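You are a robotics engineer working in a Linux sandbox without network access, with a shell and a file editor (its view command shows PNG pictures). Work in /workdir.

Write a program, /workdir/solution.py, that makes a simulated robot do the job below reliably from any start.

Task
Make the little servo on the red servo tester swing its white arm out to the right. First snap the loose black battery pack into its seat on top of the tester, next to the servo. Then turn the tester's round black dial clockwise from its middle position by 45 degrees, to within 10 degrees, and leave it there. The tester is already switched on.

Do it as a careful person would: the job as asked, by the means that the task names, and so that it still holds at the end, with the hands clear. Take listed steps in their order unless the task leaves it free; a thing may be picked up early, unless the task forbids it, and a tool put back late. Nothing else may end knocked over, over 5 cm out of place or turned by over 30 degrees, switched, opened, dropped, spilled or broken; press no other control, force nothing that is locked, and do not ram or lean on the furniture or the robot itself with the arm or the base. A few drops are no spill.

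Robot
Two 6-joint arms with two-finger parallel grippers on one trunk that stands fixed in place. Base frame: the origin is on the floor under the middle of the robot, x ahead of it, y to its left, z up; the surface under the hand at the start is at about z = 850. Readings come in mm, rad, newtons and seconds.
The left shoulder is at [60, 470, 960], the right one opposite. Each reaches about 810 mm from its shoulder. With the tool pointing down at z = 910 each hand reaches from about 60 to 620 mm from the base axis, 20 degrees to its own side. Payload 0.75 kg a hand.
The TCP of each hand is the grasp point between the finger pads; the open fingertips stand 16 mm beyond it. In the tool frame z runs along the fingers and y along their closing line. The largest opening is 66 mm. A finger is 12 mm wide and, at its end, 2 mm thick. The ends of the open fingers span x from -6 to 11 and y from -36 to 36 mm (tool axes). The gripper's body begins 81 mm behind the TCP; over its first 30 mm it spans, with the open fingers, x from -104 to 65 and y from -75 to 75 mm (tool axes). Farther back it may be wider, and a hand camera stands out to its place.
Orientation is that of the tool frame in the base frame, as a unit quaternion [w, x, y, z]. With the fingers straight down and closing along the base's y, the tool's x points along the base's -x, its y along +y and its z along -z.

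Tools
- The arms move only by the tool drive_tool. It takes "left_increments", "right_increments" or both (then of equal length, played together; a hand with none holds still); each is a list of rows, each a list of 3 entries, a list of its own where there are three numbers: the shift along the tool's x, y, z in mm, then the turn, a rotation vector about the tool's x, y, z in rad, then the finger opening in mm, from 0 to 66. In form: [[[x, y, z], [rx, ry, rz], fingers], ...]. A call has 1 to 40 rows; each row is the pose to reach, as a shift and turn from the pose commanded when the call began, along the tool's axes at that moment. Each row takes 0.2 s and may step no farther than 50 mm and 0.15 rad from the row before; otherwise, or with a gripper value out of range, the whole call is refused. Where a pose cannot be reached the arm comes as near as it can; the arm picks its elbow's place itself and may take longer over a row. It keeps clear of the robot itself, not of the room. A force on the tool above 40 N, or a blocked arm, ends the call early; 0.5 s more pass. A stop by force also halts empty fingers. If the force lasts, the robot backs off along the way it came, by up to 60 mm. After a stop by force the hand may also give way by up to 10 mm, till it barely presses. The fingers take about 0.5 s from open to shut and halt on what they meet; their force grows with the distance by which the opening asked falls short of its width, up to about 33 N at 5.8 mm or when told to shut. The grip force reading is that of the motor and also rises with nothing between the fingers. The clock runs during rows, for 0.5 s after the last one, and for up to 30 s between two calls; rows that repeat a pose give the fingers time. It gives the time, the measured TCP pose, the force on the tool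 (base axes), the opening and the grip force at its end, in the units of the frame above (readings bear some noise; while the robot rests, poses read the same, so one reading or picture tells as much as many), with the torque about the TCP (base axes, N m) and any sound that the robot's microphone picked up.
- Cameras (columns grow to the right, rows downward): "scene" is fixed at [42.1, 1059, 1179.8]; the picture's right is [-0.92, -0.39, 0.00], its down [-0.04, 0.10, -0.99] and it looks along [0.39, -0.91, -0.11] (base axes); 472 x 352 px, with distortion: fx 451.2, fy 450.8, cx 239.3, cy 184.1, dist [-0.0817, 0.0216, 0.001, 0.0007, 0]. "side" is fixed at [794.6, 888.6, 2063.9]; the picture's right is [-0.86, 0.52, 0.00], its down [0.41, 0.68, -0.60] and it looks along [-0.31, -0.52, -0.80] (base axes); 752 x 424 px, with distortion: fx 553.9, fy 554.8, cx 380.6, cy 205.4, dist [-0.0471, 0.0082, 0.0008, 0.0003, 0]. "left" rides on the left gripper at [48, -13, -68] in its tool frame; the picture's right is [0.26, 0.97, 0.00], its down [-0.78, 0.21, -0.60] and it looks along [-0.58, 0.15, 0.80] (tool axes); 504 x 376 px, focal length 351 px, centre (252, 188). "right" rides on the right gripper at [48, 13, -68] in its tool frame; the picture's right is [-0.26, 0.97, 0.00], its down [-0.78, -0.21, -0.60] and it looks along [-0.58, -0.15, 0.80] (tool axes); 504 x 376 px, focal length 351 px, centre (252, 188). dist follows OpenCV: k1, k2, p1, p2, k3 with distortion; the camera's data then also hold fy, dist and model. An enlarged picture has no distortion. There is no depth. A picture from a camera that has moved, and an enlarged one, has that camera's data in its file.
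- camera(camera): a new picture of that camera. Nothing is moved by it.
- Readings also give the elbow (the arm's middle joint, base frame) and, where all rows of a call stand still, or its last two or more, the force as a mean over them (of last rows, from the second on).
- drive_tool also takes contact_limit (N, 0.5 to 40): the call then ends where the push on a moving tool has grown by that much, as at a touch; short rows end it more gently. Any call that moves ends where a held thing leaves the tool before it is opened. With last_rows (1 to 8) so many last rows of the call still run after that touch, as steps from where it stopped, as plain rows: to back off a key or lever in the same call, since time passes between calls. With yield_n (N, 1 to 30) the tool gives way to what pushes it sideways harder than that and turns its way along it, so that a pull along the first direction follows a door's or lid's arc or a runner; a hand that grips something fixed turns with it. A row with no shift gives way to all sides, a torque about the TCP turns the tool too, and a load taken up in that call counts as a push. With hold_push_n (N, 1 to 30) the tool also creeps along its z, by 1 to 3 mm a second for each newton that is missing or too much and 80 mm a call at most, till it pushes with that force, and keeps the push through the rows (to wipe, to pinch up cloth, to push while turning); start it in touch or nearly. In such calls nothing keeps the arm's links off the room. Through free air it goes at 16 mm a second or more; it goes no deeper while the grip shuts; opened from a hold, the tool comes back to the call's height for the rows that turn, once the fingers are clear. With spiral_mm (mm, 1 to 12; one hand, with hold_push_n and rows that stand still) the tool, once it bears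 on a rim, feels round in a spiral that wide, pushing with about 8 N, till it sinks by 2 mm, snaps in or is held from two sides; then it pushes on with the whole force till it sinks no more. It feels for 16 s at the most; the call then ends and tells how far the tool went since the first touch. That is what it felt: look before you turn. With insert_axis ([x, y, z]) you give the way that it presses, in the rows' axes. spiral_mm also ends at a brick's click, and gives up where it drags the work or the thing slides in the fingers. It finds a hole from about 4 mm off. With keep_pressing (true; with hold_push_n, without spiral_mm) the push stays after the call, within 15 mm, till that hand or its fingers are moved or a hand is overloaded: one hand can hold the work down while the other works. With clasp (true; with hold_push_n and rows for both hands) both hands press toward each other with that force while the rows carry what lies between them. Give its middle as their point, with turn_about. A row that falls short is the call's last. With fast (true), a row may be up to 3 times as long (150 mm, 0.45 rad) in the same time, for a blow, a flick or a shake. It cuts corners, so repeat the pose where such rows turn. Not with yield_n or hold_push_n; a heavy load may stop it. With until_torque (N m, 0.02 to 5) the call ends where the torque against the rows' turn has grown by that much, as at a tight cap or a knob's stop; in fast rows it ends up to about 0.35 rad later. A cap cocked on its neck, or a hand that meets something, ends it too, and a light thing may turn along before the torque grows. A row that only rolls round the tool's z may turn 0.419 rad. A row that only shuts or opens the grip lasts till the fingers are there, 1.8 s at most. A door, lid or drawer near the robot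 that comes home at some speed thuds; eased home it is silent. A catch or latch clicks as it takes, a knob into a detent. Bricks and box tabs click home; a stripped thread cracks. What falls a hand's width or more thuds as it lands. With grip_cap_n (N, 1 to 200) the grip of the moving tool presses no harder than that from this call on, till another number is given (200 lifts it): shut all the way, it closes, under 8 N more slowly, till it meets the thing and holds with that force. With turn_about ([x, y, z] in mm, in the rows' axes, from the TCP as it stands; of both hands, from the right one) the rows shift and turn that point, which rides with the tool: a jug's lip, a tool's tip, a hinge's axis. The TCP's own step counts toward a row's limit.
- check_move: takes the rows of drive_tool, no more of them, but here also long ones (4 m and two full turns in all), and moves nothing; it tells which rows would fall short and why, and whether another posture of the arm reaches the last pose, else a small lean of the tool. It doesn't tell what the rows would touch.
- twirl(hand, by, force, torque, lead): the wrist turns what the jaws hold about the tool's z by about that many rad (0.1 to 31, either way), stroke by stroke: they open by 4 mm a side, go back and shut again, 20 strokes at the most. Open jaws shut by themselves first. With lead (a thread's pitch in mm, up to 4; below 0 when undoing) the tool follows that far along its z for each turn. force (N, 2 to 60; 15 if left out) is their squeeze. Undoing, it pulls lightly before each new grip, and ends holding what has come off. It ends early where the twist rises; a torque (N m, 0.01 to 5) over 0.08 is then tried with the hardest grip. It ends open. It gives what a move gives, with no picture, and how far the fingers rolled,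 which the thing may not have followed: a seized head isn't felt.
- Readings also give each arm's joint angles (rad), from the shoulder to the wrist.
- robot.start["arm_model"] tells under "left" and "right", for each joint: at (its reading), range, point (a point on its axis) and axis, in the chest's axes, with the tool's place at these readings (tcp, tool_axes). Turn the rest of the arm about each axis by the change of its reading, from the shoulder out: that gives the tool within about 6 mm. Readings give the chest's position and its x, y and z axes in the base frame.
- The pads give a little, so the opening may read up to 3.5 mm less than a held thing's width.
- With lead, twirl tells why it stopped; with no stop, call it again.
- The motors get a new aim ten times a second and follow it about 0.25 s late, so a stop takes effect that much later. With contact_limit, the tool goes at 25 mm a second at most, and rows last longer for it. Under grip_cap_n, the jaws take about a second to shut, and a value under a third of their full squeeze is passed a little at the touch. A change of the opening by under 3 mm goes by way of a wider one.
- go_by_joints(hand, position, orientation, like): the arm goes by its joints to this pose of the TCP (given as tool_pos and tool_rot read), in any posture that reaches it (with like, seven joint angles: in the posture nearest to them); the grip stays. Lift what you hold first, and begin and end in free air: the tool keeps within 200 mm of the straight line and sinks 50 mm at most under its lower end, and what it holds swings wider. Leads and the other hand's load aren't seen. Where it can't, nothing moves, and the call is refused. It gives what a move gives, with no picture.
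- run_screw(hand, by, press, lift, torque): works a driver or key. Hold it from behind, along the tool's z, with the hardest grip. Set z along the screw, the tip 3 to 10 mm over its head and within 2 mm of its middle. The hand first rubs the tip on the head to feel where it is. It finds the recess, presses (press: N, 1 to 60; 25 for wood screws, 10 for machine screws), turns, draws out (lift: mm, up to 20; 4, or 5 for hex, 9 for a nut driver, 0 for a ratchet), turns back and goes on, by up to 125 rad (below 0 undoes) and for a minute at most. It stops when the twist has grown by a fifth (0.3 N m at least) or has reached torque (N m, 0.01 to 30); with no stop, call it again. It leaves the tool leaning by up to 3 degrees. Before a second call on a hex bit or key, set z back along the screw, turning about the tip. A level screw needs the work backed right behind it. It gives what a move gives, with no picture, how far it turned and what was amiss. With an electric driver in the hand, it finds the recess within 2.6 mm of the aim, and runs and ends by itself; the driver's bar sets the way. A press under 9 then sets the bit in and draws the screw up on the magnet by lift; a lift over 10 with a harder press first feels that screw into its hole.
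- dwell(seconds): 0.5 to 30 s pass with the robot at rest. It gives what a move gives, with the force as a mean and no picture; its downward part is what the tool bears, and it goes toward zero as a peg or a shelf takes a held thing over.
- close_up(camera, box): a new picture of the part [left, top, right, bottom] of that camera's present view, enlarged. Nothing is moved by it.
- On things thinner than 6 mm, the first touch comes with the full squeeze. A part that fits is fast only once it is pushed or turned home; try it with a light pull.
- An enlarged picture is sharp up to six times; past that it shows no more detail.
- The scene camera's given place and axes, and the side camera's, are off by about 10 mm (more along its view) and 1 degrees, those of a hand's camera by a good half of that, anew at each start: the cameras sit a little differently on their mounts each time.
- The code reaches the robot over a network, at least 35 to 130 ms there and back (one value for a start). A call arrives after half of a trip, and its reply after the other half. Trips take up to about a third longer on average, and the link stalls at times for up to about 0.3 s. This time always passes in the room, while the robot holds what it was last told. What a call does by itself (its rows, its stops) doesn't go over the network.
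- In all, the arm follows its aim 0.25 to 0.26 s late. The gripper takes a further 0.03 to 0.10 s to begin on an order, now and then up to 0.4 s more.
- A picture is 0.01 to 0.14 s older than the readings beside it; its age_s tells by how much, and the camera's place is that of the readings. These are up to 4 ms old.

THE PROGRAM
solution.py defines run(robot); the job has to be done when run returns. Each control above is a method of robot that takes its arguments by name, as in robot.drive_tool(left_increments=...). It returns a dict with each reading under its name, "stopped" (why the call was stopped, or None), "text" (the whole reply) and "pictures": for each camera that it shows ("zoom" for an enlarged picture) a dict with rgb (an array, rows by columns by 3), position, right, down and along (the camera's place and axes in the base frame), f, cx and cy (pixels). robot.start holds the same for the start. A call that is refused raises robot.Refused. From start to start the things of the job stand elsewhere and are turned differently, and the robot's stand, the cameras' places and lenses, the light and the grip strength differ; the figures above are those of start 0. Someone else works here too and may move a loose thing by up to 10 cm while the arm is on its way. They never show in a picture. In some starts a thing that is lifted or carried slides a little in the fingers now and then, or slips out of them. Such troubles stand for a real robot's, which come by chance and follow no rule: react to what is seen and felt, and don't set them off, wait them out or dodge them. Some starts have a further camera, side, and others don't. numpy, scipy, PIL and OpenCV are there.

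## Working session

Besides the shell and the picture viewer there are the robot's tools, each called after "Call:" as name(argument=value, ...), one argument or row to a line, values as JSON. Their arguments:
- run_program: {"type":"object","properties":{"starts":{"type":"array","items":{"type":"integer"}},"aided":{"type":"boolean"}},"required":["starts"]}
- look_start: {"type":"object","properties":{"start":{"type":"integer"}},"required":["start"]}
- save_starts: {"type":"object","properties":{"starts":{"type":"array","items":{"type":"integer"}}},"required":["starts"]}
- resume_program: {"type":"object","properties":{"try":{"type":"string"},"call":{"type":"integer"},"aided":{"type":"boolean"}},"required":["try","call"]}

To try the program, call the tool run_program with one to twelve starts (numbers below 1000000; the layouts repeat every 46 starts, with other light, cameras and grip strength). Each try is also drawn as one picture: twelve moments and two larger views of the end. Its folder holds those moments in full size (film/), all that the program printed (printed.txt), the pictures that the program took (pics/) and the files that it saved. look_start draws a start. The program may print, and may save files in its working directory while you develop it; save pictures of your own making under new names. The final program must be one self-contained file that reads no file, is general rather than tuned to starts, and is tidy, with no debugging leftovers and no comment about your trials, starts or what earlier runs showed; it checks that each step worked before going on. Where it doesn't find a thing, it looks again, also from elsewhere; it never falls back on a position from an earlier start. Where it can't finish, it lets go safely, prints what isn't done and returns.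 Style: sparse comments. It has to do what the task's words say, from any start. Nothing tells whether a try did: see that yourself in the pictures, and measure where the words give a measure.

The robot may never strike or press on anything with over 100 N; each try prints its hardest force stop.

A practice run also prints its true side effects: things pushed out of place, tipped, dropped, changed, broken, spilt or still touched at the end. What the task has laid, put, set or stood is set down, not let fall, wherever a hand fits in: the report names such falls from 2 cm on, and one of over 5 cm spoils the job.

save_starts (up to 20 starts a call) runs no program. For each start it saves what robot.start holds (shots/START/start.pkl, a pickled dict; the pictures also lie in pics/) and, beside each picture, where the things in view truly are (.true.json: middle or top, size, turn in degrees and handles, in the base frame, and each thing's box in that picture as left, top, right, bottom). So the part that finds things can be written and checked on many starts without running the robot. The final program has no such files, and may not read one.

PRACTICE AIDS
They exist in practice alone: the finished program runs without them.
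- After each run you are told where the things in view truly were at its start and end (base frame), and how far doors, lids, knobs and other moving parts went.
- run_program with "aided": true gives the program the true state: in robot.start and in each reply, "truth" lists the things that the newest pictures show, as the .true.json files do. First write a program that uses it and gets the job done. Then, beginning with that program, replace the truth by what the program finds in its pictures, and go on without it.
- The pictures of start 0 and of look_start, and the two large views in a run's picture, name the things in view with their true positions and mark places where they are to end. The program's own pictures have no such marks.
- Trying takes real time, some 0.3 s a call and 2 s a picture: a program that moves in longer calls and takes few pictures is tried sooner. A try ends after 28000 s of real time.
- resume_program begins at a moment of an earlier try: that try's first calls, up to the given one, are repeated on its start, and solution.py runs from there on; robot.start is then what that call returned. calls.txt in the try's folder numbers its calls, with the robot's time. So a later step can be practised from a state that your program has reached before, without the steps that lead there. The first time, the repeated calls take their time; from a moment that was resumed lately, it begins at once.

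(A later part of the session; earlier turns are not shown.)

```bash
cd /workdir; cat src/p5_arm.py src/p4_plan.py
```

```text
# ---------------------------------------------------------------- the arms

PARKED = {hand: shift(300, -450 * side, 1150) @ leaning(pi, 0) for hand, side in SIDE.items()}
STIFFNESS = np.array([130, 170, 150, 37, 37, 9]) * 1000.
USUAL_LAG = np.array([[.003, .054, .015, .005, .005, .004], [-.003, .007, -.001, -.003, -.001, -.004]])
LEVERS = np.array([600, 600, 450, 300, 300, 250])


class Link:
    """Calls the robot's controls and listens for the pack snapping in or popping out."""

    def __init__(self, robot):
        self.robot, self.snapped = robot, False

    def call(self, control, **arguments):
        try:
            reply = getattr(self.robot, control)(**arguments)
        except self.robot.Refused as refusal:
            raise Trouble(refusal) from None
        for sound in re.findall("snap|pop", str(reply.get("heard"))):
            self.snapped = sound == "snap"
        return reply


class Arm:
    """One arm. Friction and weight leave each joint off its aim by a lag that depends on the way it last moved."""

    def __init__(self, link, hand):
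        self.link, self.hand = link, hand
        self.lag = USUAL_LAG.copy()
        self.camera_at, self.finger_images = CAMERA_AT[hand], []
        self.opening, self.held = OPEN, None
        self.read(link.robot.start)
        self.first_view = self.view_of(link.robot.start, [])
        self.aim_anew()

    def read(self, reply):
        h = self.hand
        self.tool = pose(Rotation.from_quat(np.roll(reply[h + "_tool_rot"], -1)).as_matrix(), reply[h + "_tool_pos"])
        self.q, self.width, self.squeeze = joints(h, self.tool), reply[h + "_width"], reply[h + "_grasp_force"]

    def aim_anew(self):
        """Aims the arm at where it stands; the robot's own aim is unknown at first and after an overload."""
        self.aim = self.command(self.q, 0)
        with suppress(Trouble):
            self.read(self.link.call(
                "go_by_joints", hand=self.hand, position=self.aim[:3, 3].tolist(), like=np.insert(self.q, 2, 0).tolist(),
                orientation=np.roll(Rotation.from_matrix(self.aim[:3, :3]).as_quat(), 1).tolist()))

    def load(self, q):
        reach = norm(wrist_offset(self.hand, forward(self.hand, q))[..., :2], axis=-1, keepdims=True)
        return np.where([0, 1, 1, 0, 0, 0], reach / 550, 1)

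    def command(self, q, way):
        lag = np.where(way > 0, self.lag[1], np.where(way < 0, self.lag[0], self.lag.mean(0)))
        return forward(self.hand, np.clip(q - lag * self.load(q), LOW, HIGH + .012))

    def angles(self, poses, roll, slack=4):
        """Joint angles along the poses, the last joint going on from roll as far as it can."""
        q = joints(self.hand, np.array(poses))
        q[:, 5] = np.unwrap(np.r_[roll, q[:, 5]])[1:]
        q = np.clip(q, LOW, HIGH)
        if norm((forward(self.hand, q) - poses)[:, :3, 3], axis=1).max() > slack:
            raise OutOfReach(f"a pose is out of the {self.hand} arm's reach")
        return q

    def drive(self, aims, **options):
        """Commands the poses in turn; tells why it was stopped, if it was."""
        path = [self.aim]
        for aim in aims:
            far, turn = apart(path[-1], aim)
            n = int(max(far / 48, turn / .14)) + 1
            path += list(between(path[-1], aim, np.arange(1, n + 1) / n))
        for k in range(1, len(path), 40):
            rows = [[D[:3, 3].tolist(), rotvec(D).tolist(), self.opening] for D in inv(self.aim) @ path[k:k + 40]]
            reply = self.link.call("drive_tool", **{self.hand + "_increments": rows}, **options)
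            self.aim = path[k:k + 40][-1]
            self.read(reply)
            if stopped := reply.get("stopped"):
                self.aim_anew()
            if self.held is not None and (self.squeeze < 8 or self.width < 24):
                self.held = None
                raise Trouble("the pack slipped out of the fingers")
            if stopped:
                return stopped
        return None

    def play(self, qs, free=True):
        """Moves through the joint angles; in free air the lags are learnt from where it ends."""
        for again in (True, True, False):
            if self.held is not None and self.link.snapped:
                return
            qs = np.vstack([self.q, qs])
            if stopped := self.drive(self.command(qs[1:], np.diff(qs, axis=0))):
                # On a stretched arm the joints' friction alone may read as 40 N.
                stretched = "force" in stopped and spare_reach(self.hand, self.tool) < 60
                if not (stretched and free and again):
                    raise (OutOfReach if stretched else Trouble)(stopped)
                qs = qs[1 + norm((qs[1:] - self.q) * LEVERS, axis=1).argmin():]
            elif free and apart(self.tool, forward(self.hand, qs[-1]))[0] > 18:
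                dbg("  SHORT", (self.tool - forward(self.hand, qs[-1]))[:3, 3].round(1), (1000 * (self.q - qs[-1])).round())
                self.aim_anew()
                if not again:
                    raise Trouble(f"the {self.hand} arm fell short")
                qs = np.linspace(self.q, qs[-1], 7)[1:]
            else:
                break
        if free:
            dbg("      miss", (self.tool - forward(self.hand, qs[-1]))[:3, 3].round(1), (1000 * (self.q - qs[-1])).round())
            late, last = qs[-1] - qs[-5:][0], qs[-1] - qs[-2]
            for j in np.flatnonzero((abs(late) > .006) & (late * last > 0)):
                self.lag[int(late[j] > 0), j] += .4 * (self.q[j] - qs[-1, j])
            self.lag = np.clip(self.lag, USUAL_LAG - .02, USUAL_LAG + .02)

    def line(self, goal, free=True):
        far, turn = apart(self.tool, goal)
        n = int(max(far, 150 * turn) / 7) + 3
        shares = np.r_[.04, 1 - (1 - np.arange(1, n + 1) / n) ** 1.6]
        self.play(self.angles(between(self.tool, goal, shares), self.q[5]), free)

    def travel(self, goal, things, room, then=None):
        """Goes by the lowest way that leaves room; the wrist arrives ready to go on to the pose then."""
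        points = gripper_points(round(self.width))
        if self.held is not None:
            points = np.vstack([points, apply(self.held, lattice([(-24, 24, -24, 24, -15, 15)], 12))])
        ends = np.array([self.tool, pulled_in(self.hand, goal)])
        last = self.angles(ends[1:], joints(self.hand, goal if then is None else then)[5], 25)[0]
        for lift in (0, 15, 30, 45, 60, 80, 105, 140, 190):
            tops = [pulled_in(self.hand, shift(z=max(ends[:, 2, 3].min() + lift - T[2, 3], 0)) @ T) for T in ends]
            corners = [self.q, *self.angles(tops[:1], self.q[5], inf), *self.angles(tops[1:], last[5], inf), last]
            qs = [self.q]
            for a, b in zip(corners, corners[1:]):
                qs += list(np.linspace(a, b, int(np.ceil(norm((b - a) * LEVERS) / 32 - .01)) + 1)[1:])
            path = forward(self.hand, np.array(qs))
            gaps = clearance(path, things, points)
            gone = np.r_[0, np.cumsum(norm(np.diff(qs, axis=0) * LEVERS, axis=1))]
            if (gaps > np.minimum(room, np.minimum(gaps[0] + gone / 8, gaps[-1] + (gone[-1] - gone) / 8)) - 2).all():
                before = qs[max(len(qs) - 2, 0)]
                return self.play(qs[1:-1] + [before + (last - before) * share for share in (.5, .8, .95, 1)])
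        raise Trouble(f"no free way for the {self.hand} arm")

    def park(self, things):
        self.travel(PARKED[self.hand], things, 45)
        self.aim_anew()

    def press(self, depth, force):
        """Sinks by the shoulder alone, aims each joint so that the hand pushes straight down, and eases off."""
        rise = (forward(self.hand, self.q + 1e-5 * np.eye(6)) - forward(self.hand, self.q))[:, 2, 3] / 1e-5
        shoulder = np.eye(6)[1]
        q = self.q - shoulder * max(depth, 0) / rise[1]
        forces = force * np.array([0, 0, .2, .4, .6, .8, 1, 1, 1, 1, .5, 0])
        self.drive([*self.command(q - forces[:, None] * rise / STIFFNESS, shoulder), self.command(q, 0)])

    def grip(self, opening, force=200):
        self.opening = float(opening)
        if self.drive([self.aim] * 2, grip_cap_n=force):
            self.drive([self.aim] * 2)

    def release(self, opening):
        """Stops pushing, opens and draws back."""
        self.held = None
        self.drive([self.command(self.q, 0)])
        self.grip(opening)
        self.line(pulled_in(self.hand, backed(self.tool, LOOK_FROM)))
        if opening < OPEN:
            self.grip(OPEN)

    def view_of(self, reply, blockers):
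        picture = reply["pictures"][self.hand]
        view = View(picture, camera_pose(picture, apply(self.tool, CAMERA_AT[self.hand])),
                    [(self.tool, finger_boxes(self.width)), *blockers])
        if self.width > OPEN - 1 and len(self.finger_images) < 3:
            self.finger_images.append(blur(np.log(view.rgb.sum(2) + 20), 1))
            self.camera_at = CAMERA_AT[self.hand] - fingers_offset(view, self.tool, np.mean(self.finger_images, 0))
        view.at[:3, 3] = apply(self.tool, self.camera_at)
        return view

    def look(self, blockers=()):
        return self.view_of(self.link.call("camera", camera=self.hand), blockers)

    def close_up(self, view, T, box):
        """An enlarged view of the box of a thing at T."""
        uv = np.clip(view.project(lattice([box], 999), T), 0, view.size)
        size = view.size * np.clip(((uv.max(0) - uv.min(0) + 12) / view.size).max(), 1 / 6, 1)
        corner = np.clip((uv.max(0) + uv.min(0) - size) / 2, 0, view.size - size)
        reply = self.link.call("close_up", camera=self.hand, box=[int(v) for v in np.r_[corner, corner + size]])
        return View(reply["pictures"]["zoom"], view.at, view.blockers)

# ---------------------------------------------------------------- planning

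PADS = shift(-3, 0, -8)
LOOK_FROM = 50.
PACK_OPENING, DIAL_OPENING = 60., 38.
SHALLOW, HEADINGS, LEANS = product([0, 1], np.arange(4) * pi / 2, radians(np.arange(-18, 43, 6)))
GRASPS = shift(z=8 * SHALLOW) @ leaning(HEADINGS, LEANS) @ PADS
TIPPED = rz(HEADINGS) @ ry(pi / 2) @ rz(-HEADINGS) @ GRASPS
DIAL_STEP = radians(5)
DIAL_GRIPS = shift(*DIAL_AT[:2], 18.5) @ leaning(*product(np.arange(72) * DIAL_STEP, radians(range(-18, 49, 6)))) @ PADS
# The tester is slid by its servo or by the seated pack: x and z of the grip, its heading, the opening.
HANDLES = np.array([(-48, 29, 0, 50), (-38, 29, -90, OPEN), (-38, 29, 90, OPEN),
                    *[(38, 15, heading, PACK_OPENING) for heading in (0, 90, 180, 270)]])
HANDLE, ASKEW, HANDLE_LEAN = product(range(len(HANDLES)), radians(np.arange(-30, 31, 7.5)), radians(range(12, 55, 6)))
SLIDE_GRIPS = (shift(HANDLES[HANDLE, 0], 26, HANDLES[HANDLE, 1])
               @ leaning(radians(HANDLES[HANDLE, 2]) + ASKEW, HANDLE_LEAN) @ PADS)
SLIDE_OPENINGS, BY_PACK = HANDLES[HANDLE, 3], HANDLE > 2
VIEW_TOOLS = leaning(*product(radians(np.arange(0, 360, 15)), radians(np.arange(-12, 73, 6))))
SPOTS = grid(340, 540, -400, 320, 40, TABLE).reshape(-1, 3)


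def lean_of(T):
    return np.arcsin(np.clip(T[..., 2, 0], -1, 1))


def backed(T, far):
    """The tool drawn back along its fingers, but more upward where these lean far; its camera stays on the spot."""
    lean = lean_of(T)
    aside = np.maximum(lean - np.clip(lean, -radians(20), radians(20)), .3 if far > LOOK_FROM else -1)
    return T @ shift(far * sin(aside), 0, -far * cos(aside))


def pulled_in(hand, T):
    """The pose, moved toward the shoulder as far as is needed to reach it."""
    offset = wrist_offset(hand, T)
    return shift(*offset * min((REACH - 1) / norm(offset) - 1, 0)) @ T


def clearance(T, things, points):
    """Of points on the tool from the table and the (pose, boxes) things, less an allowance for unknown tilt."""
    X = apply(T, points)
    gap = np.min([X[..., 2] - TABLE] + [distance(X, at, boxes) for at, boxes in things], 0)
    return (gap - .05 * np.maximum(norm(points, axis=1) - 30, 0)).min(-1)


def room_cost(T, things, width):
    room = np.minimum(*(clearance(U, things, gripper_points(width)) for U in (T, backed(T, 20))))
    return np.where(room > 2, np.maximum(4.5 - room, 0) / 2, inf)


def arm_cost(hand, T, margin):
    """How awkward it is to come up to each of the tool poses; infinite where it can't be done."""
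    cost = np.full(T.shape[:-2], inf)
    near = spare_reach(hand, T) > margin
    T = T[near]
    steps = np.stack([T, shift(z=15) @ T, backed(T, LOOK_FROM)])
    q, spare = joints(hand, steps), spare_reach(hand, steps).min(0)
    roll, bend = abs(q[0, :, 5]), q[..., 4].min(0)
    ok = reachable(hand, steps).all(0) & (spare > margin) & (bend > .3 + .005 * margin) & (roll < 3.2 - .01 * margin)
    cost[near] = np.where(ok, np.maximum(30 - spare, 0) / 12 + 3 * np.maximum(roll - 2.7, 0)
                          + 3 * np.maximum(.7 - bend, 0) + 1.5 * abs(lean_of(T) - radians(22)), inf)
    return cost


def both_hands(cost, *arguments):
    return np.stack([cost(hand, *arguments) for hand in SIDE])


def cheapest(costs):
    """Hand and further indices of the least of costs[hand, ...], or None."""
    h, *rest = np.unravel_index(costs.argmin(), costs.shape)
    return (list(SIDE)[h], *rest) if costs.min() < inf else None


def grasp_room(pack, things):
    return room_cost(pack @ GRASPS, things, PACK_OPENING) + 4 * SHALLOW


def grasps_like(k, costs):
    """Costs that prefer the k-th of GRASPS and rule out those from another side."""
    return np.where((HEADINGS == HEADINGS[k]) & (costs < inf), 10 * abs(LEANS - LEANS[k]) + 4 * SHALLOW, inf)


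LEVEL = shift(z=TESTER_TOP)
SEAT_ROOM = grasp_room(LEVEL @ SEATED, [(LEVEL, TESTER_BOXES)])
DIAL_ROOM = room_cost(LEVEL @ DIAL_GRIPS, [(LEVEL, CASE + SERVO + SWUNG_HORN + SWITCH + BUTTON),
                                           (LEVEL @ SEATED, [PACK_BOX])], DIAL_OPENING)


def seat_costs(hand, tester, margin):
    return SEAT_ROOM + arm_cost(hand, tester @ SEATED @ GRASPS, margin)


def stroke_costs(hand, tester, angle, margin):
    """For each number of steps toward turning the dial by angle, and each of DIAL_GRIPS to begin with."""
    T = tester @ DIAL_GRIPS
    roll = joints(hand, T)[:, 5].reshape(72, -1)
    worst = cost = np.where(abs(roll) < HIGH[5], (DIAL_ROOM + arm_cost(hand, T, margin)).reshape(72, -1), inf)
    steps, costs = int(np.ceil(abs(angle) / DIAL_STEP - .01)), []
    for k in range(1, steps + 1):
        roll_then, cost_then = (np.roll(a, -k * int(np.sign(angle)), 0) for a in (roll, cost))
        worst = np.where(abs(roll_then - roll) < pi, np.maximum(worst, cost_then), inf)
        costs.append(worst.ravel() + 2 * (steps / k - 1) + (k < steps))
    return np.array(costs)


def seat_in_reach(tester, margin):
    return both_hands(seat_costs, tester, margin).min() < 4


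def dial_in_reach(tester, margin):
    return both_hands(stroke_costs, tester, radians(15), margin)[:, -1].min() < 4


def displacement(move):
    """Above 1 where the tester would count as out of place."""
    return np.maximum(norm(move[..., :2, 3], axis=-1) / 43, abs(np.arctan2(move[..., 1, 0], move[..., 0, 0])) / radians(26))


def nearer_places(home, seated, margin):
    """Places for the tester at which what is left to do is within reach, the least changed first."""
    x, y, turn = product(np.arange(-130, 31, 10), np.arange(-100, 101, 10), radians(np.arange(-48, 49, 6)))
    places = shift(x, y) @ home @ rz(turn)
    places = places[np.argsort(displacement(inv(home) @ places) + np.hypot(x, y) / 400 + abs(turn) / 4)]
    usable = SEATED @ GRASPS[(SEAT_ROOM < 4) & (LEANS > .4)]
    for some in np.array_split(places, 30):
        near = seated | (both_hands(arm_cost, some[:, None] @ usable, margin).min((0, 2)) < 3)
        near &= np.min([norm(apply(some, DIAL_AT) - at, axis=1) for at in SHOULDER.values()], 0) < 730
        yield from (T for T in some[near] if (seated or seat_in_reach(T, margin)) and dial_in_reach(T, margin))


def ways_back(tester, home):
    """Places between the two, the nearest to home first."""
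    far, turn = product(*[np.linspace(0, 1, 7)] * 2)
    places = shift(*np.outer((tester - home)[:3, 3], far)) @ home @ rz(turn * yaw(inv(home) @ tester))
    left = displacement(inv(home) @ places)
    return places[np.argsort(left + (far + turn) / 20)][:np.sum(left < .9 * left.max())]


def handle_costs(tester, things, seated):
    cost = np.where(BY_PACK, 1. if seated else inf, 0)
    for width in set(SLIDE_OPENINGS):
        cost[SLIDE_OPENINGS == width] += room_cost(tester @ SLIDE_GRIPS[SLIDE_OPENINGS == width], things, width)
    return cost


def slide_costs(hand, tester, move, margin):
    """For each of SLIDE_GRIPS, of sliding the tester by move."""
    start, end = tester @ SLIDE_GRIPS, tester @ move @ SLIDE_GRIPS
    first, last = joints(hand, start)[:, 5], joints(hand, end)[:, 5]
    beyond = np.maximum(abs(first + wrap(last - first)) - HIGH[5], 0)
    cost = arm_cost(hand, start, margin) + arm_cost(hand, end, 0) / 2 + 5 * abs(ASKEW) + 10 * beyond
    return np.where(beyond < .2, cost, inf)


def free_to_slide(tester, goal, obstacles):
    least = np.minimum(distance(obstacles, tester, CASE) - 3, 10)
    return all((distance(obstacles, T, CASE) > least).all() for T in between(tester, goal, np.linspace(.2, 1, 5)))


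def plan_set_down(spots, height, near, picks, holds, wishes, things, margin):
    """Hand, index of the hold and a place for the pack from which it can be picked again as wished."""
    k, turn = product(np.arange(len(spots)), radians(np.arange(0, 360, 15)))
    places = shift(spots[k, 0], spots[k, 1], TABLE + height) @ rz(turn)

    def costs_at(at, offered, grasps, exact):
        out = np.full((2, len(at), len(grasps)), inf)
        for h, hand in enumerate(SIDE):
            ks = np.flatnonzero(offered[h] < inf)
            T = at[:, None] @ grasps[ks]
            cost = arm_cost(hand, T, margin) + offered[h, ks]
            if exact:
                cost[cost < inf] += room_cost(T[cost < inf], things, PACK_OPENING)
            out[h][:, ks] = cost
        return out

    def totals(at, exact):
        onward = 0 if wishes is None else costs_at(at, wishes, GRASPS, exact).min((0, 2))
        return costs_at(at, picks, holds, exact) + (onward + norm(at[:, :2, 3] - near[:2, 3], axis=1) / 200)[:, None]

    rough = totals(places, False).min((0, 2))
    order = np.argsort(rough)[:np.sum(rough < inf)]
    for first in range(0, len(order), 12):
        at = places[order[first:first + 12]]
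        if best := cheapest(totals(at, True)):
            return best[0], best[2], at[best[1]]
    return None


def view_poses(hand, target, far):
    return shift(*target) @ VIEW_TOOLS @ shift(*-(CAMERA_AT[hand] + far * CAMERA_ALONG[hand]))


def view_costs(hand, target, direction, far):
    """Of each of view_poses, for looking along direction."""
    T = view_poses(hand, target, far)
    q = joints(hand, T)
    askew = np.arccos(np.clip(T[:, :3, :3] @ CAMERA_ALONG[hand] @ direction, -1, 1))
    ok = reachable(hand, T) & (spare_reach(hand, T) > 10) & (abs(q[:, 5]) < 2.95) & (q[:, 4] > .35)
    ok &= (askew < radians(45)) & (T[:, 2, 3] > TABLE + 135) & (T[:, 0, 3] > 250)
    return np.where(ok, 6 * askew, inf)
```

```bash
cd /workdir; cat src/p1_geom.py src/p2_shapes.py; cat dbg.py exp_drop.py d.sh k.sh pm.py
```

```text
"""Snap the battery pack onto the servo tester, then turn the tester's dial 45 degrees clockwise.

Poses are 4x4 matrices in mm. The tester's frame lies in the middle of its top face and the pack's in its
centre, both with the print upright. The readings are off by an amount that changes with the arm's posture,
so each thing is measured anew by the camera of the hand that is about to touch it.
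"""
import itertools
import re
from contextlib import suppress
from functools import lru_cache, partial

import cv2
import numpy as np
from numpy import cos, degrees, inf, pi, radians, sin
from numpy.linalg import inv, norm
from scipy.spatial.transform import Rotation


class Trouble(Exception):
    pass


class OutOfReach(Trouble):
    pass


class NoPlan(Trouble):
    pass


# ---------------------------------------------------------------- geometry

def rotation(axis, angle):
    T = np.tile(np.eye(4), np.shape(angle) + (1, 1))
    i, j = (axis + 1) % 3, (axis + 2) % 3
    T[..., i, i] = T[..., j, j] = cos(angle)
    T[..., j, i], T[..., i, j] = sin(angle), -sin(angle)
    return T


rx, ry, rz = (partial(rotation, axis) for axis in range(3))


def shift(x=0, y=0, z=0):
    p = np.stack(np.broadcast_arrays(x, y, z), -1)
    T = np.tile(np.eye(4), p.shape[:-1] + (1, 1))
    T[..., :3, 3] = p
    return T


def pose(R, p):
    T = shift(*p)
    T[:3, :3] = R
    return T


def apply(T, X):
    """Points X in the frame that T is given in; many poses give a set of points each."""
    offset = T[..., None, :3, 3] if T.ndim > 2 and np.ndim(X) > 1 else T[..., :3, 3]
    return np.asarray(X, float) @ np.swapaxes(T[..., :3, :3], -1, -2) + offset


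def rotvec(T):
    return Rotation.from_matrix(T[:3, :3]).as_rotvec()


def moved(T, x):
    return T @ pose(Rotation.from_rotvec(x[:3]).as_matrix(), x[3:])


def between(A, B, shares):
    D = inv(A) @ B
    return np.array([moved(A, np.r_[rotvec(D), D[:3, 3]] * t) for t in shares])


def apart(A, B):
    return norm(A[:3, 3] - B[:3, 3]), norm(rotvec(inv(A) @ B))


def yaw(T):
    return np.arctan2(T[1, 0] - T[0, 1], T[0, 0] + T[1, 1])


def tilt(T):
    return np.arccos(np.clip(T[2, 2], -1, 1))


def levelling(T, pivot, height):
    """The turn about pivot and the lift that bring T level and to the given height."""
    axis = np.cross(T[:3, 2], [0, 0, 1])
    C = moved(shift(*pivot), np.r_[axis / np.sinc(tilt(T) / pi), 0, 0, 0]) @ shift(*-pivot)
    return shift(z=height - (C @ T)[2, 3]) @ C


def wrap(a):
    return (a + pi) % (2 * pi) - pi


def product(*ranges):
    return [a.ravel() for a in np.meshgrid(*ranges, indexing="ij")]


def grid(x0, x1, y0, y1, step, z=0.):
    return np.stack(np.meshgrid(np.arange(x0, x1 + 1e-6, step), np.arange(y0, y1 + 1e-6, step), [z]), -1)[:, :, 0]


def lattice(boxes, step):
    """Points that fill the boxes (x0, x1, y0, y1, z0, z1)."""
    return np.vstack([np.transpose(product(*[np.linspace(a, b, int((b - a) / step) + 2) for a, b in box]))
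                      for box in np.reshape(boxes, (-1, 3, 2))])


def distance(X, T, boxes):
    """From the points X to the nearest box of a thing at T; negative inside."""
    X = apply(inv(T), X)
    gaps = [np.maximum(box[:, 0] - X, X - box[:, 1]) for box in np.reshape(boxes, (-1, 3, 2))]
    return np.min([norm(np.maximum(g, 0), axis=-1) + np.minimum(g.max(-1), 0) for g in gaps], 0)


# ---------------------------------------------------------------- kinematics

SIDE = {"left": -1, "right": 1}
SHOULDER = {"left": np.array([60, 470, 960.]), "right": np.array([60, -470, 960.])}
UPPER, UPPER_BEND, FORE, TOOL = np.hypot(59.55, 300), np.arctan2(59.55, 300), 300., 200.
REACH = 602.
LOW = np.array([-3., -1.7, .3, -2.6, .2, -3.035])
HIGH = np.array([3., 1.19, 3., 2.6, 2.15, 3.035])


def forward(hand, q):
    s, q = SIDE[hand], np.moveaxis(q, -1, 0)
    elbow = shift(*SHOULDER[hand]) @ rz(s * q[0]) @ ry(q[1] + UPPER_BEND) @ shift(z=UPPER)
    wrist = elbow @ ry(q[2] - UPPER_BEND - pi / 2) @ shift(FORE)
    return wrist @ rx(s * q[3]) @ ry(q[4]) @ rx(s * q[5]) @ ry(pi / 2) @ shift(z=TOOL)


def wrist_offset(hand, T):
    return apply(T, [0, 0, -TOOL]) - SHOULDER[hand]


def joints(hand, T):
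    x, y, z = np.moveaxis(wrist_offset(hand, T), -1, 0)
    c = np.clip((x * x + y * y + z * z - UPPER ** 2 - FORE ** 2) / (2 * UPPER * FORE), -1, 1)
    bend, waist, s = np.arccos(c), np.arctan2(y, x), SIDE[hand]
    upper = np.arctan2(np.hypot(x, y), z) - np.arctan2(FORE * sin(bend), UPPER + FORE * c)
    M = ry(pi / 2 - upper - bend) @ rz(-waist) @ T @ ry(-pi / 2)
    return np.stack([s * waist, upper - UPPER_BEND, bend + UPPER_BEND, s * np.arctan2(M[..., 1, 0], -M[..., 2, 0]),
                     np.arccos(np.clip(M[..., 0, 0], -1, 1)), s * np.arctan2(M[..., 0, 1], M[..., 0, 2])], -1)


def spare_reach(hand, T):
    return REACH - norm(wrist_offset(hand, T), axis=-1)


def reachable(hand, T):
    """Apart from the narrow gap in the last joint's range."""
    q = joints(hand, T)
    return (spare_reach(hand, T) > 0) & ((q > LOW) & (q < HIGH))[..., :5].all(-1)


def leaning(heading, lean):
    """Tool whose fingers lean from straight down toward heading, on the side that its camera is on."""
    return rz(heading) @ ry(-lean) @ rx(pi)


# ---------------------------------------------------------------- shapes

TABLE, TESTER_TOP = 850., 880.
PACK_BOX = (-22, 22, -24, 24, -15, 15)
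FLAT_BOX, STANDING_BOX = (-23, 23, -23, 23, -15, 15), (-15, 15, -23, 23, -23, 23)
SEATED = shift(38, 26, 15)
DIAL_AT, DIAL_TOP, HORN_AT = np.array([-38., -24, 0]), 18., np.array([-28., 26, 42])
CASE = [(-68, 68, -55, 55, -30, 0)]
SERVO = [(-58, -18, 16, 36, 0, 37), (-65, -11, 16, 36, 23, 29)]
HORN, SWUNG_HORN = [(-34, -22, 20, 54, 37, 44)], [(-34, -4, 20, 54, 37, 44)]
DIAL = [(-50, -26, -36, -12, 0, 18)]
SWITCH, BUTTON, SEAT = [(-3, 15, -42, -14, 0, 8)], [(34, 50, -36, -20, 0, 7)], [(14, 62, 0, 52, 0, 1)]
TESTER_BOXES = CASE + SERVO + HORN + DIAL + SWITCH + BUTTON

OPEN = 66.
CAMERA_AT = {"left": np.array([47.6, -12.7, -68.1]), "right": np.array([47.6, 12.7, -68.1])}
CAMERA_ALONG = {"left": np.array([-.577, .153, .802]), "right": np.array([-.577, -.153, .802])}
FINGER_LEVELS = np.array([16, 10, 3, -5, -14, -24, -35, -47, -60, -75])
FINGER_SECTIONS = np.transpose([np.interp(-FINGER_LEVELS, [-16, 47, 60], size)
                                for size in ([-2, -27, -24], [9, 28, 24], [2.5, 27, 32])] + [FINGER_LEVELS])
GRIPPER_BODY = [(-28, 28, -75, 75, -110, -75), (-35, 30, -35, 35, -220, -110), (44, 63, -24, 24, -95, -70),
                (-104, -92, -28, 28, -100, -83), (-114, -75, -28, 28, -135, -103), (-75, -35, -28, 28, -135, -105)]


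def finger_boxes(width):
    return [(x0, x1, *sorted((s * width / 2, s * (width / 2 + thick))), z0, z1)
            for (x0, x1, thick, z0), z1 in zip(FINGER_SECTIONS[1:], FINGER_LEVELS) for s in (-1, 1)]


@lru_cache
def gripper_points(width):
    fingers = [(x, s * (width / 2 + y), z) for x0, x1, thick, z in FINGER_SECTIONS
               for x in np.linspace(x0, x1, 3) for y in (0, thick) for s in (-1, 1)]
    return np.vstack([fingers, lattice(GRIPPER_BODY[:2], 38), lattice(GRIPPER_BODY[2:], 28)])


import pickle as _pk, re as _re
np.set_printoptions(suppress=True, linewidth=170, precision=2, legacy='1.25')
_LOG = []
_OUT = []
_NOW = [0]
def dbg(*a):
    _OUT.append(f'{len(_LOG)-1:3d} {_NOW[0]:5.1f} ' + ' '.join(str(x) for x in a))
def show(T):
    return f"{T[:3,3].round(1)} r{degrees(rotvec(T)).round(1)}"
class Spy:
    def __init__(s, robot):
        s.r = robot; s.start = robot.start; s.Refused = robot.Refused; _LOG.append(('start', {}, robot.start))
    def __getattr__(s, name):
        def call(**k):
            r = getattr(s.r, name)(**k)
            _LOG.append((name, k, r if name in ('camera', 'close_up') else {a: b for a, b in r.items() if a != 'pictures'}))
            _NOW[0] = r.get('time_s', _NOW[0])
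            extra = [l for l in r['text'].split('\n') if not _re.match(r'(left|right)[_ ]|chest|time_s|taken|stops so far|[\d.]+ times', l)]
            if extra: dbg('  #', name, extra)
            return r
        return call
def dump():
    _pk.dump(_LOG, open('log.pkl', 'wb')); open('dbg.txt', 'w').write('\n'.join(_OUT) + '\n')
import random as _r
_play, _home = Arm.play, Job.press_home
_S = {'armed': False, 'left': 1}
def _press_home(self, tester):
    _S['armed'], _S['tester'] = _S['left'] > 0, tester
    return _home(self, tester)
def _play2(self, qs, free=True):
    if _S['armed'] and self.held is not None:
        _S['armed'] = False; _S['left'] -= 1
        rnd = _r.Random(int(abs(self.tool[0, 3]) * 1000))
        P = (forward(self.hand, np.array(qs)) @ self.held)[:, :3, 3]
        d = norm((P - (_S['tester'] @ SEATED)[:3, 3])[:, :2], axis=1)
        k = int(np.argmax(d < rnd.choice([12, 30, 45, 60, 80, 110])))
        _play(self, qs[:k + 1], free)
        dbg('FORCED DROP at', show(inv(_S['tester']) @ self.tool @ self.held))
        held, self.held = self.held, None
        self.grip(62); self.held = held; self.grip(0)
        self.held = None
        raise Trouble('forced drop')
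    return _play(self, qs, free)
Job.press_home, Arm.play = _press_home, _play2
#!/bin/bash
# d.sh RUN [extra grep -v pattern]
grep -v "      miss\|    fingers${2:+\\|$2}" runs/$1/dbg.txt | grep '^ *[0-9]' | sed 's/  */ /g; s/\[ /[/g; s/\. / /g; s/\.\]/]/g' | cut -c1-${W:-150}
#!/bin/bash
# key lines of runs
for r in "$@"; do echo "== $r"; ./d.sh $r | grep "TROUBLE\|FORCED\|SHORT\|pack at\|Error\|pop\|SLIDE\|MOVE\|SEAT\|DIAL\|peck\|gripped\|turned\|dragged\|slid\|set down\|stopped\|held moved.*[0-9][0-9]\.\|past the pack.* 0\.[0-3][0-9]* [0-9]*$" | sed "s/# drive_tool \[//; s/: the force on the tool passed.*//; s/^ *\([0-9]*\) [0-9.]* /\1 /; s/ r\[[^]]*\]$//" | cut -c1-110 | tr '\n' '|'; echo; done
import sys,cv2,glob
from mont import mont
d=sys.argv[1]; cols=int(sys.argv[2]); sc=float(sys.argv[3]); ims=[]
fs=[f for n in sys.argv[4:] for f in sorted(glob.glob(f'runs/{d}*/pics/{int(n):03d}_*.png'))] if len(sys.argv)>4 else sorted(glob.glob(f'runs/{d}*/pics/*.png'))
for f in fs:
    im=cv2.imread(f)[:,:,::-1].copy()
    im=(255*(im/255.)**.65).astype('uint8')
    cv2.putText(im,f.split('/')[-1][:-4],(5,20),0,.6,(255,255,0),2);ims.append(im)
mont(ims,cols,'v/a.png',sc)
```

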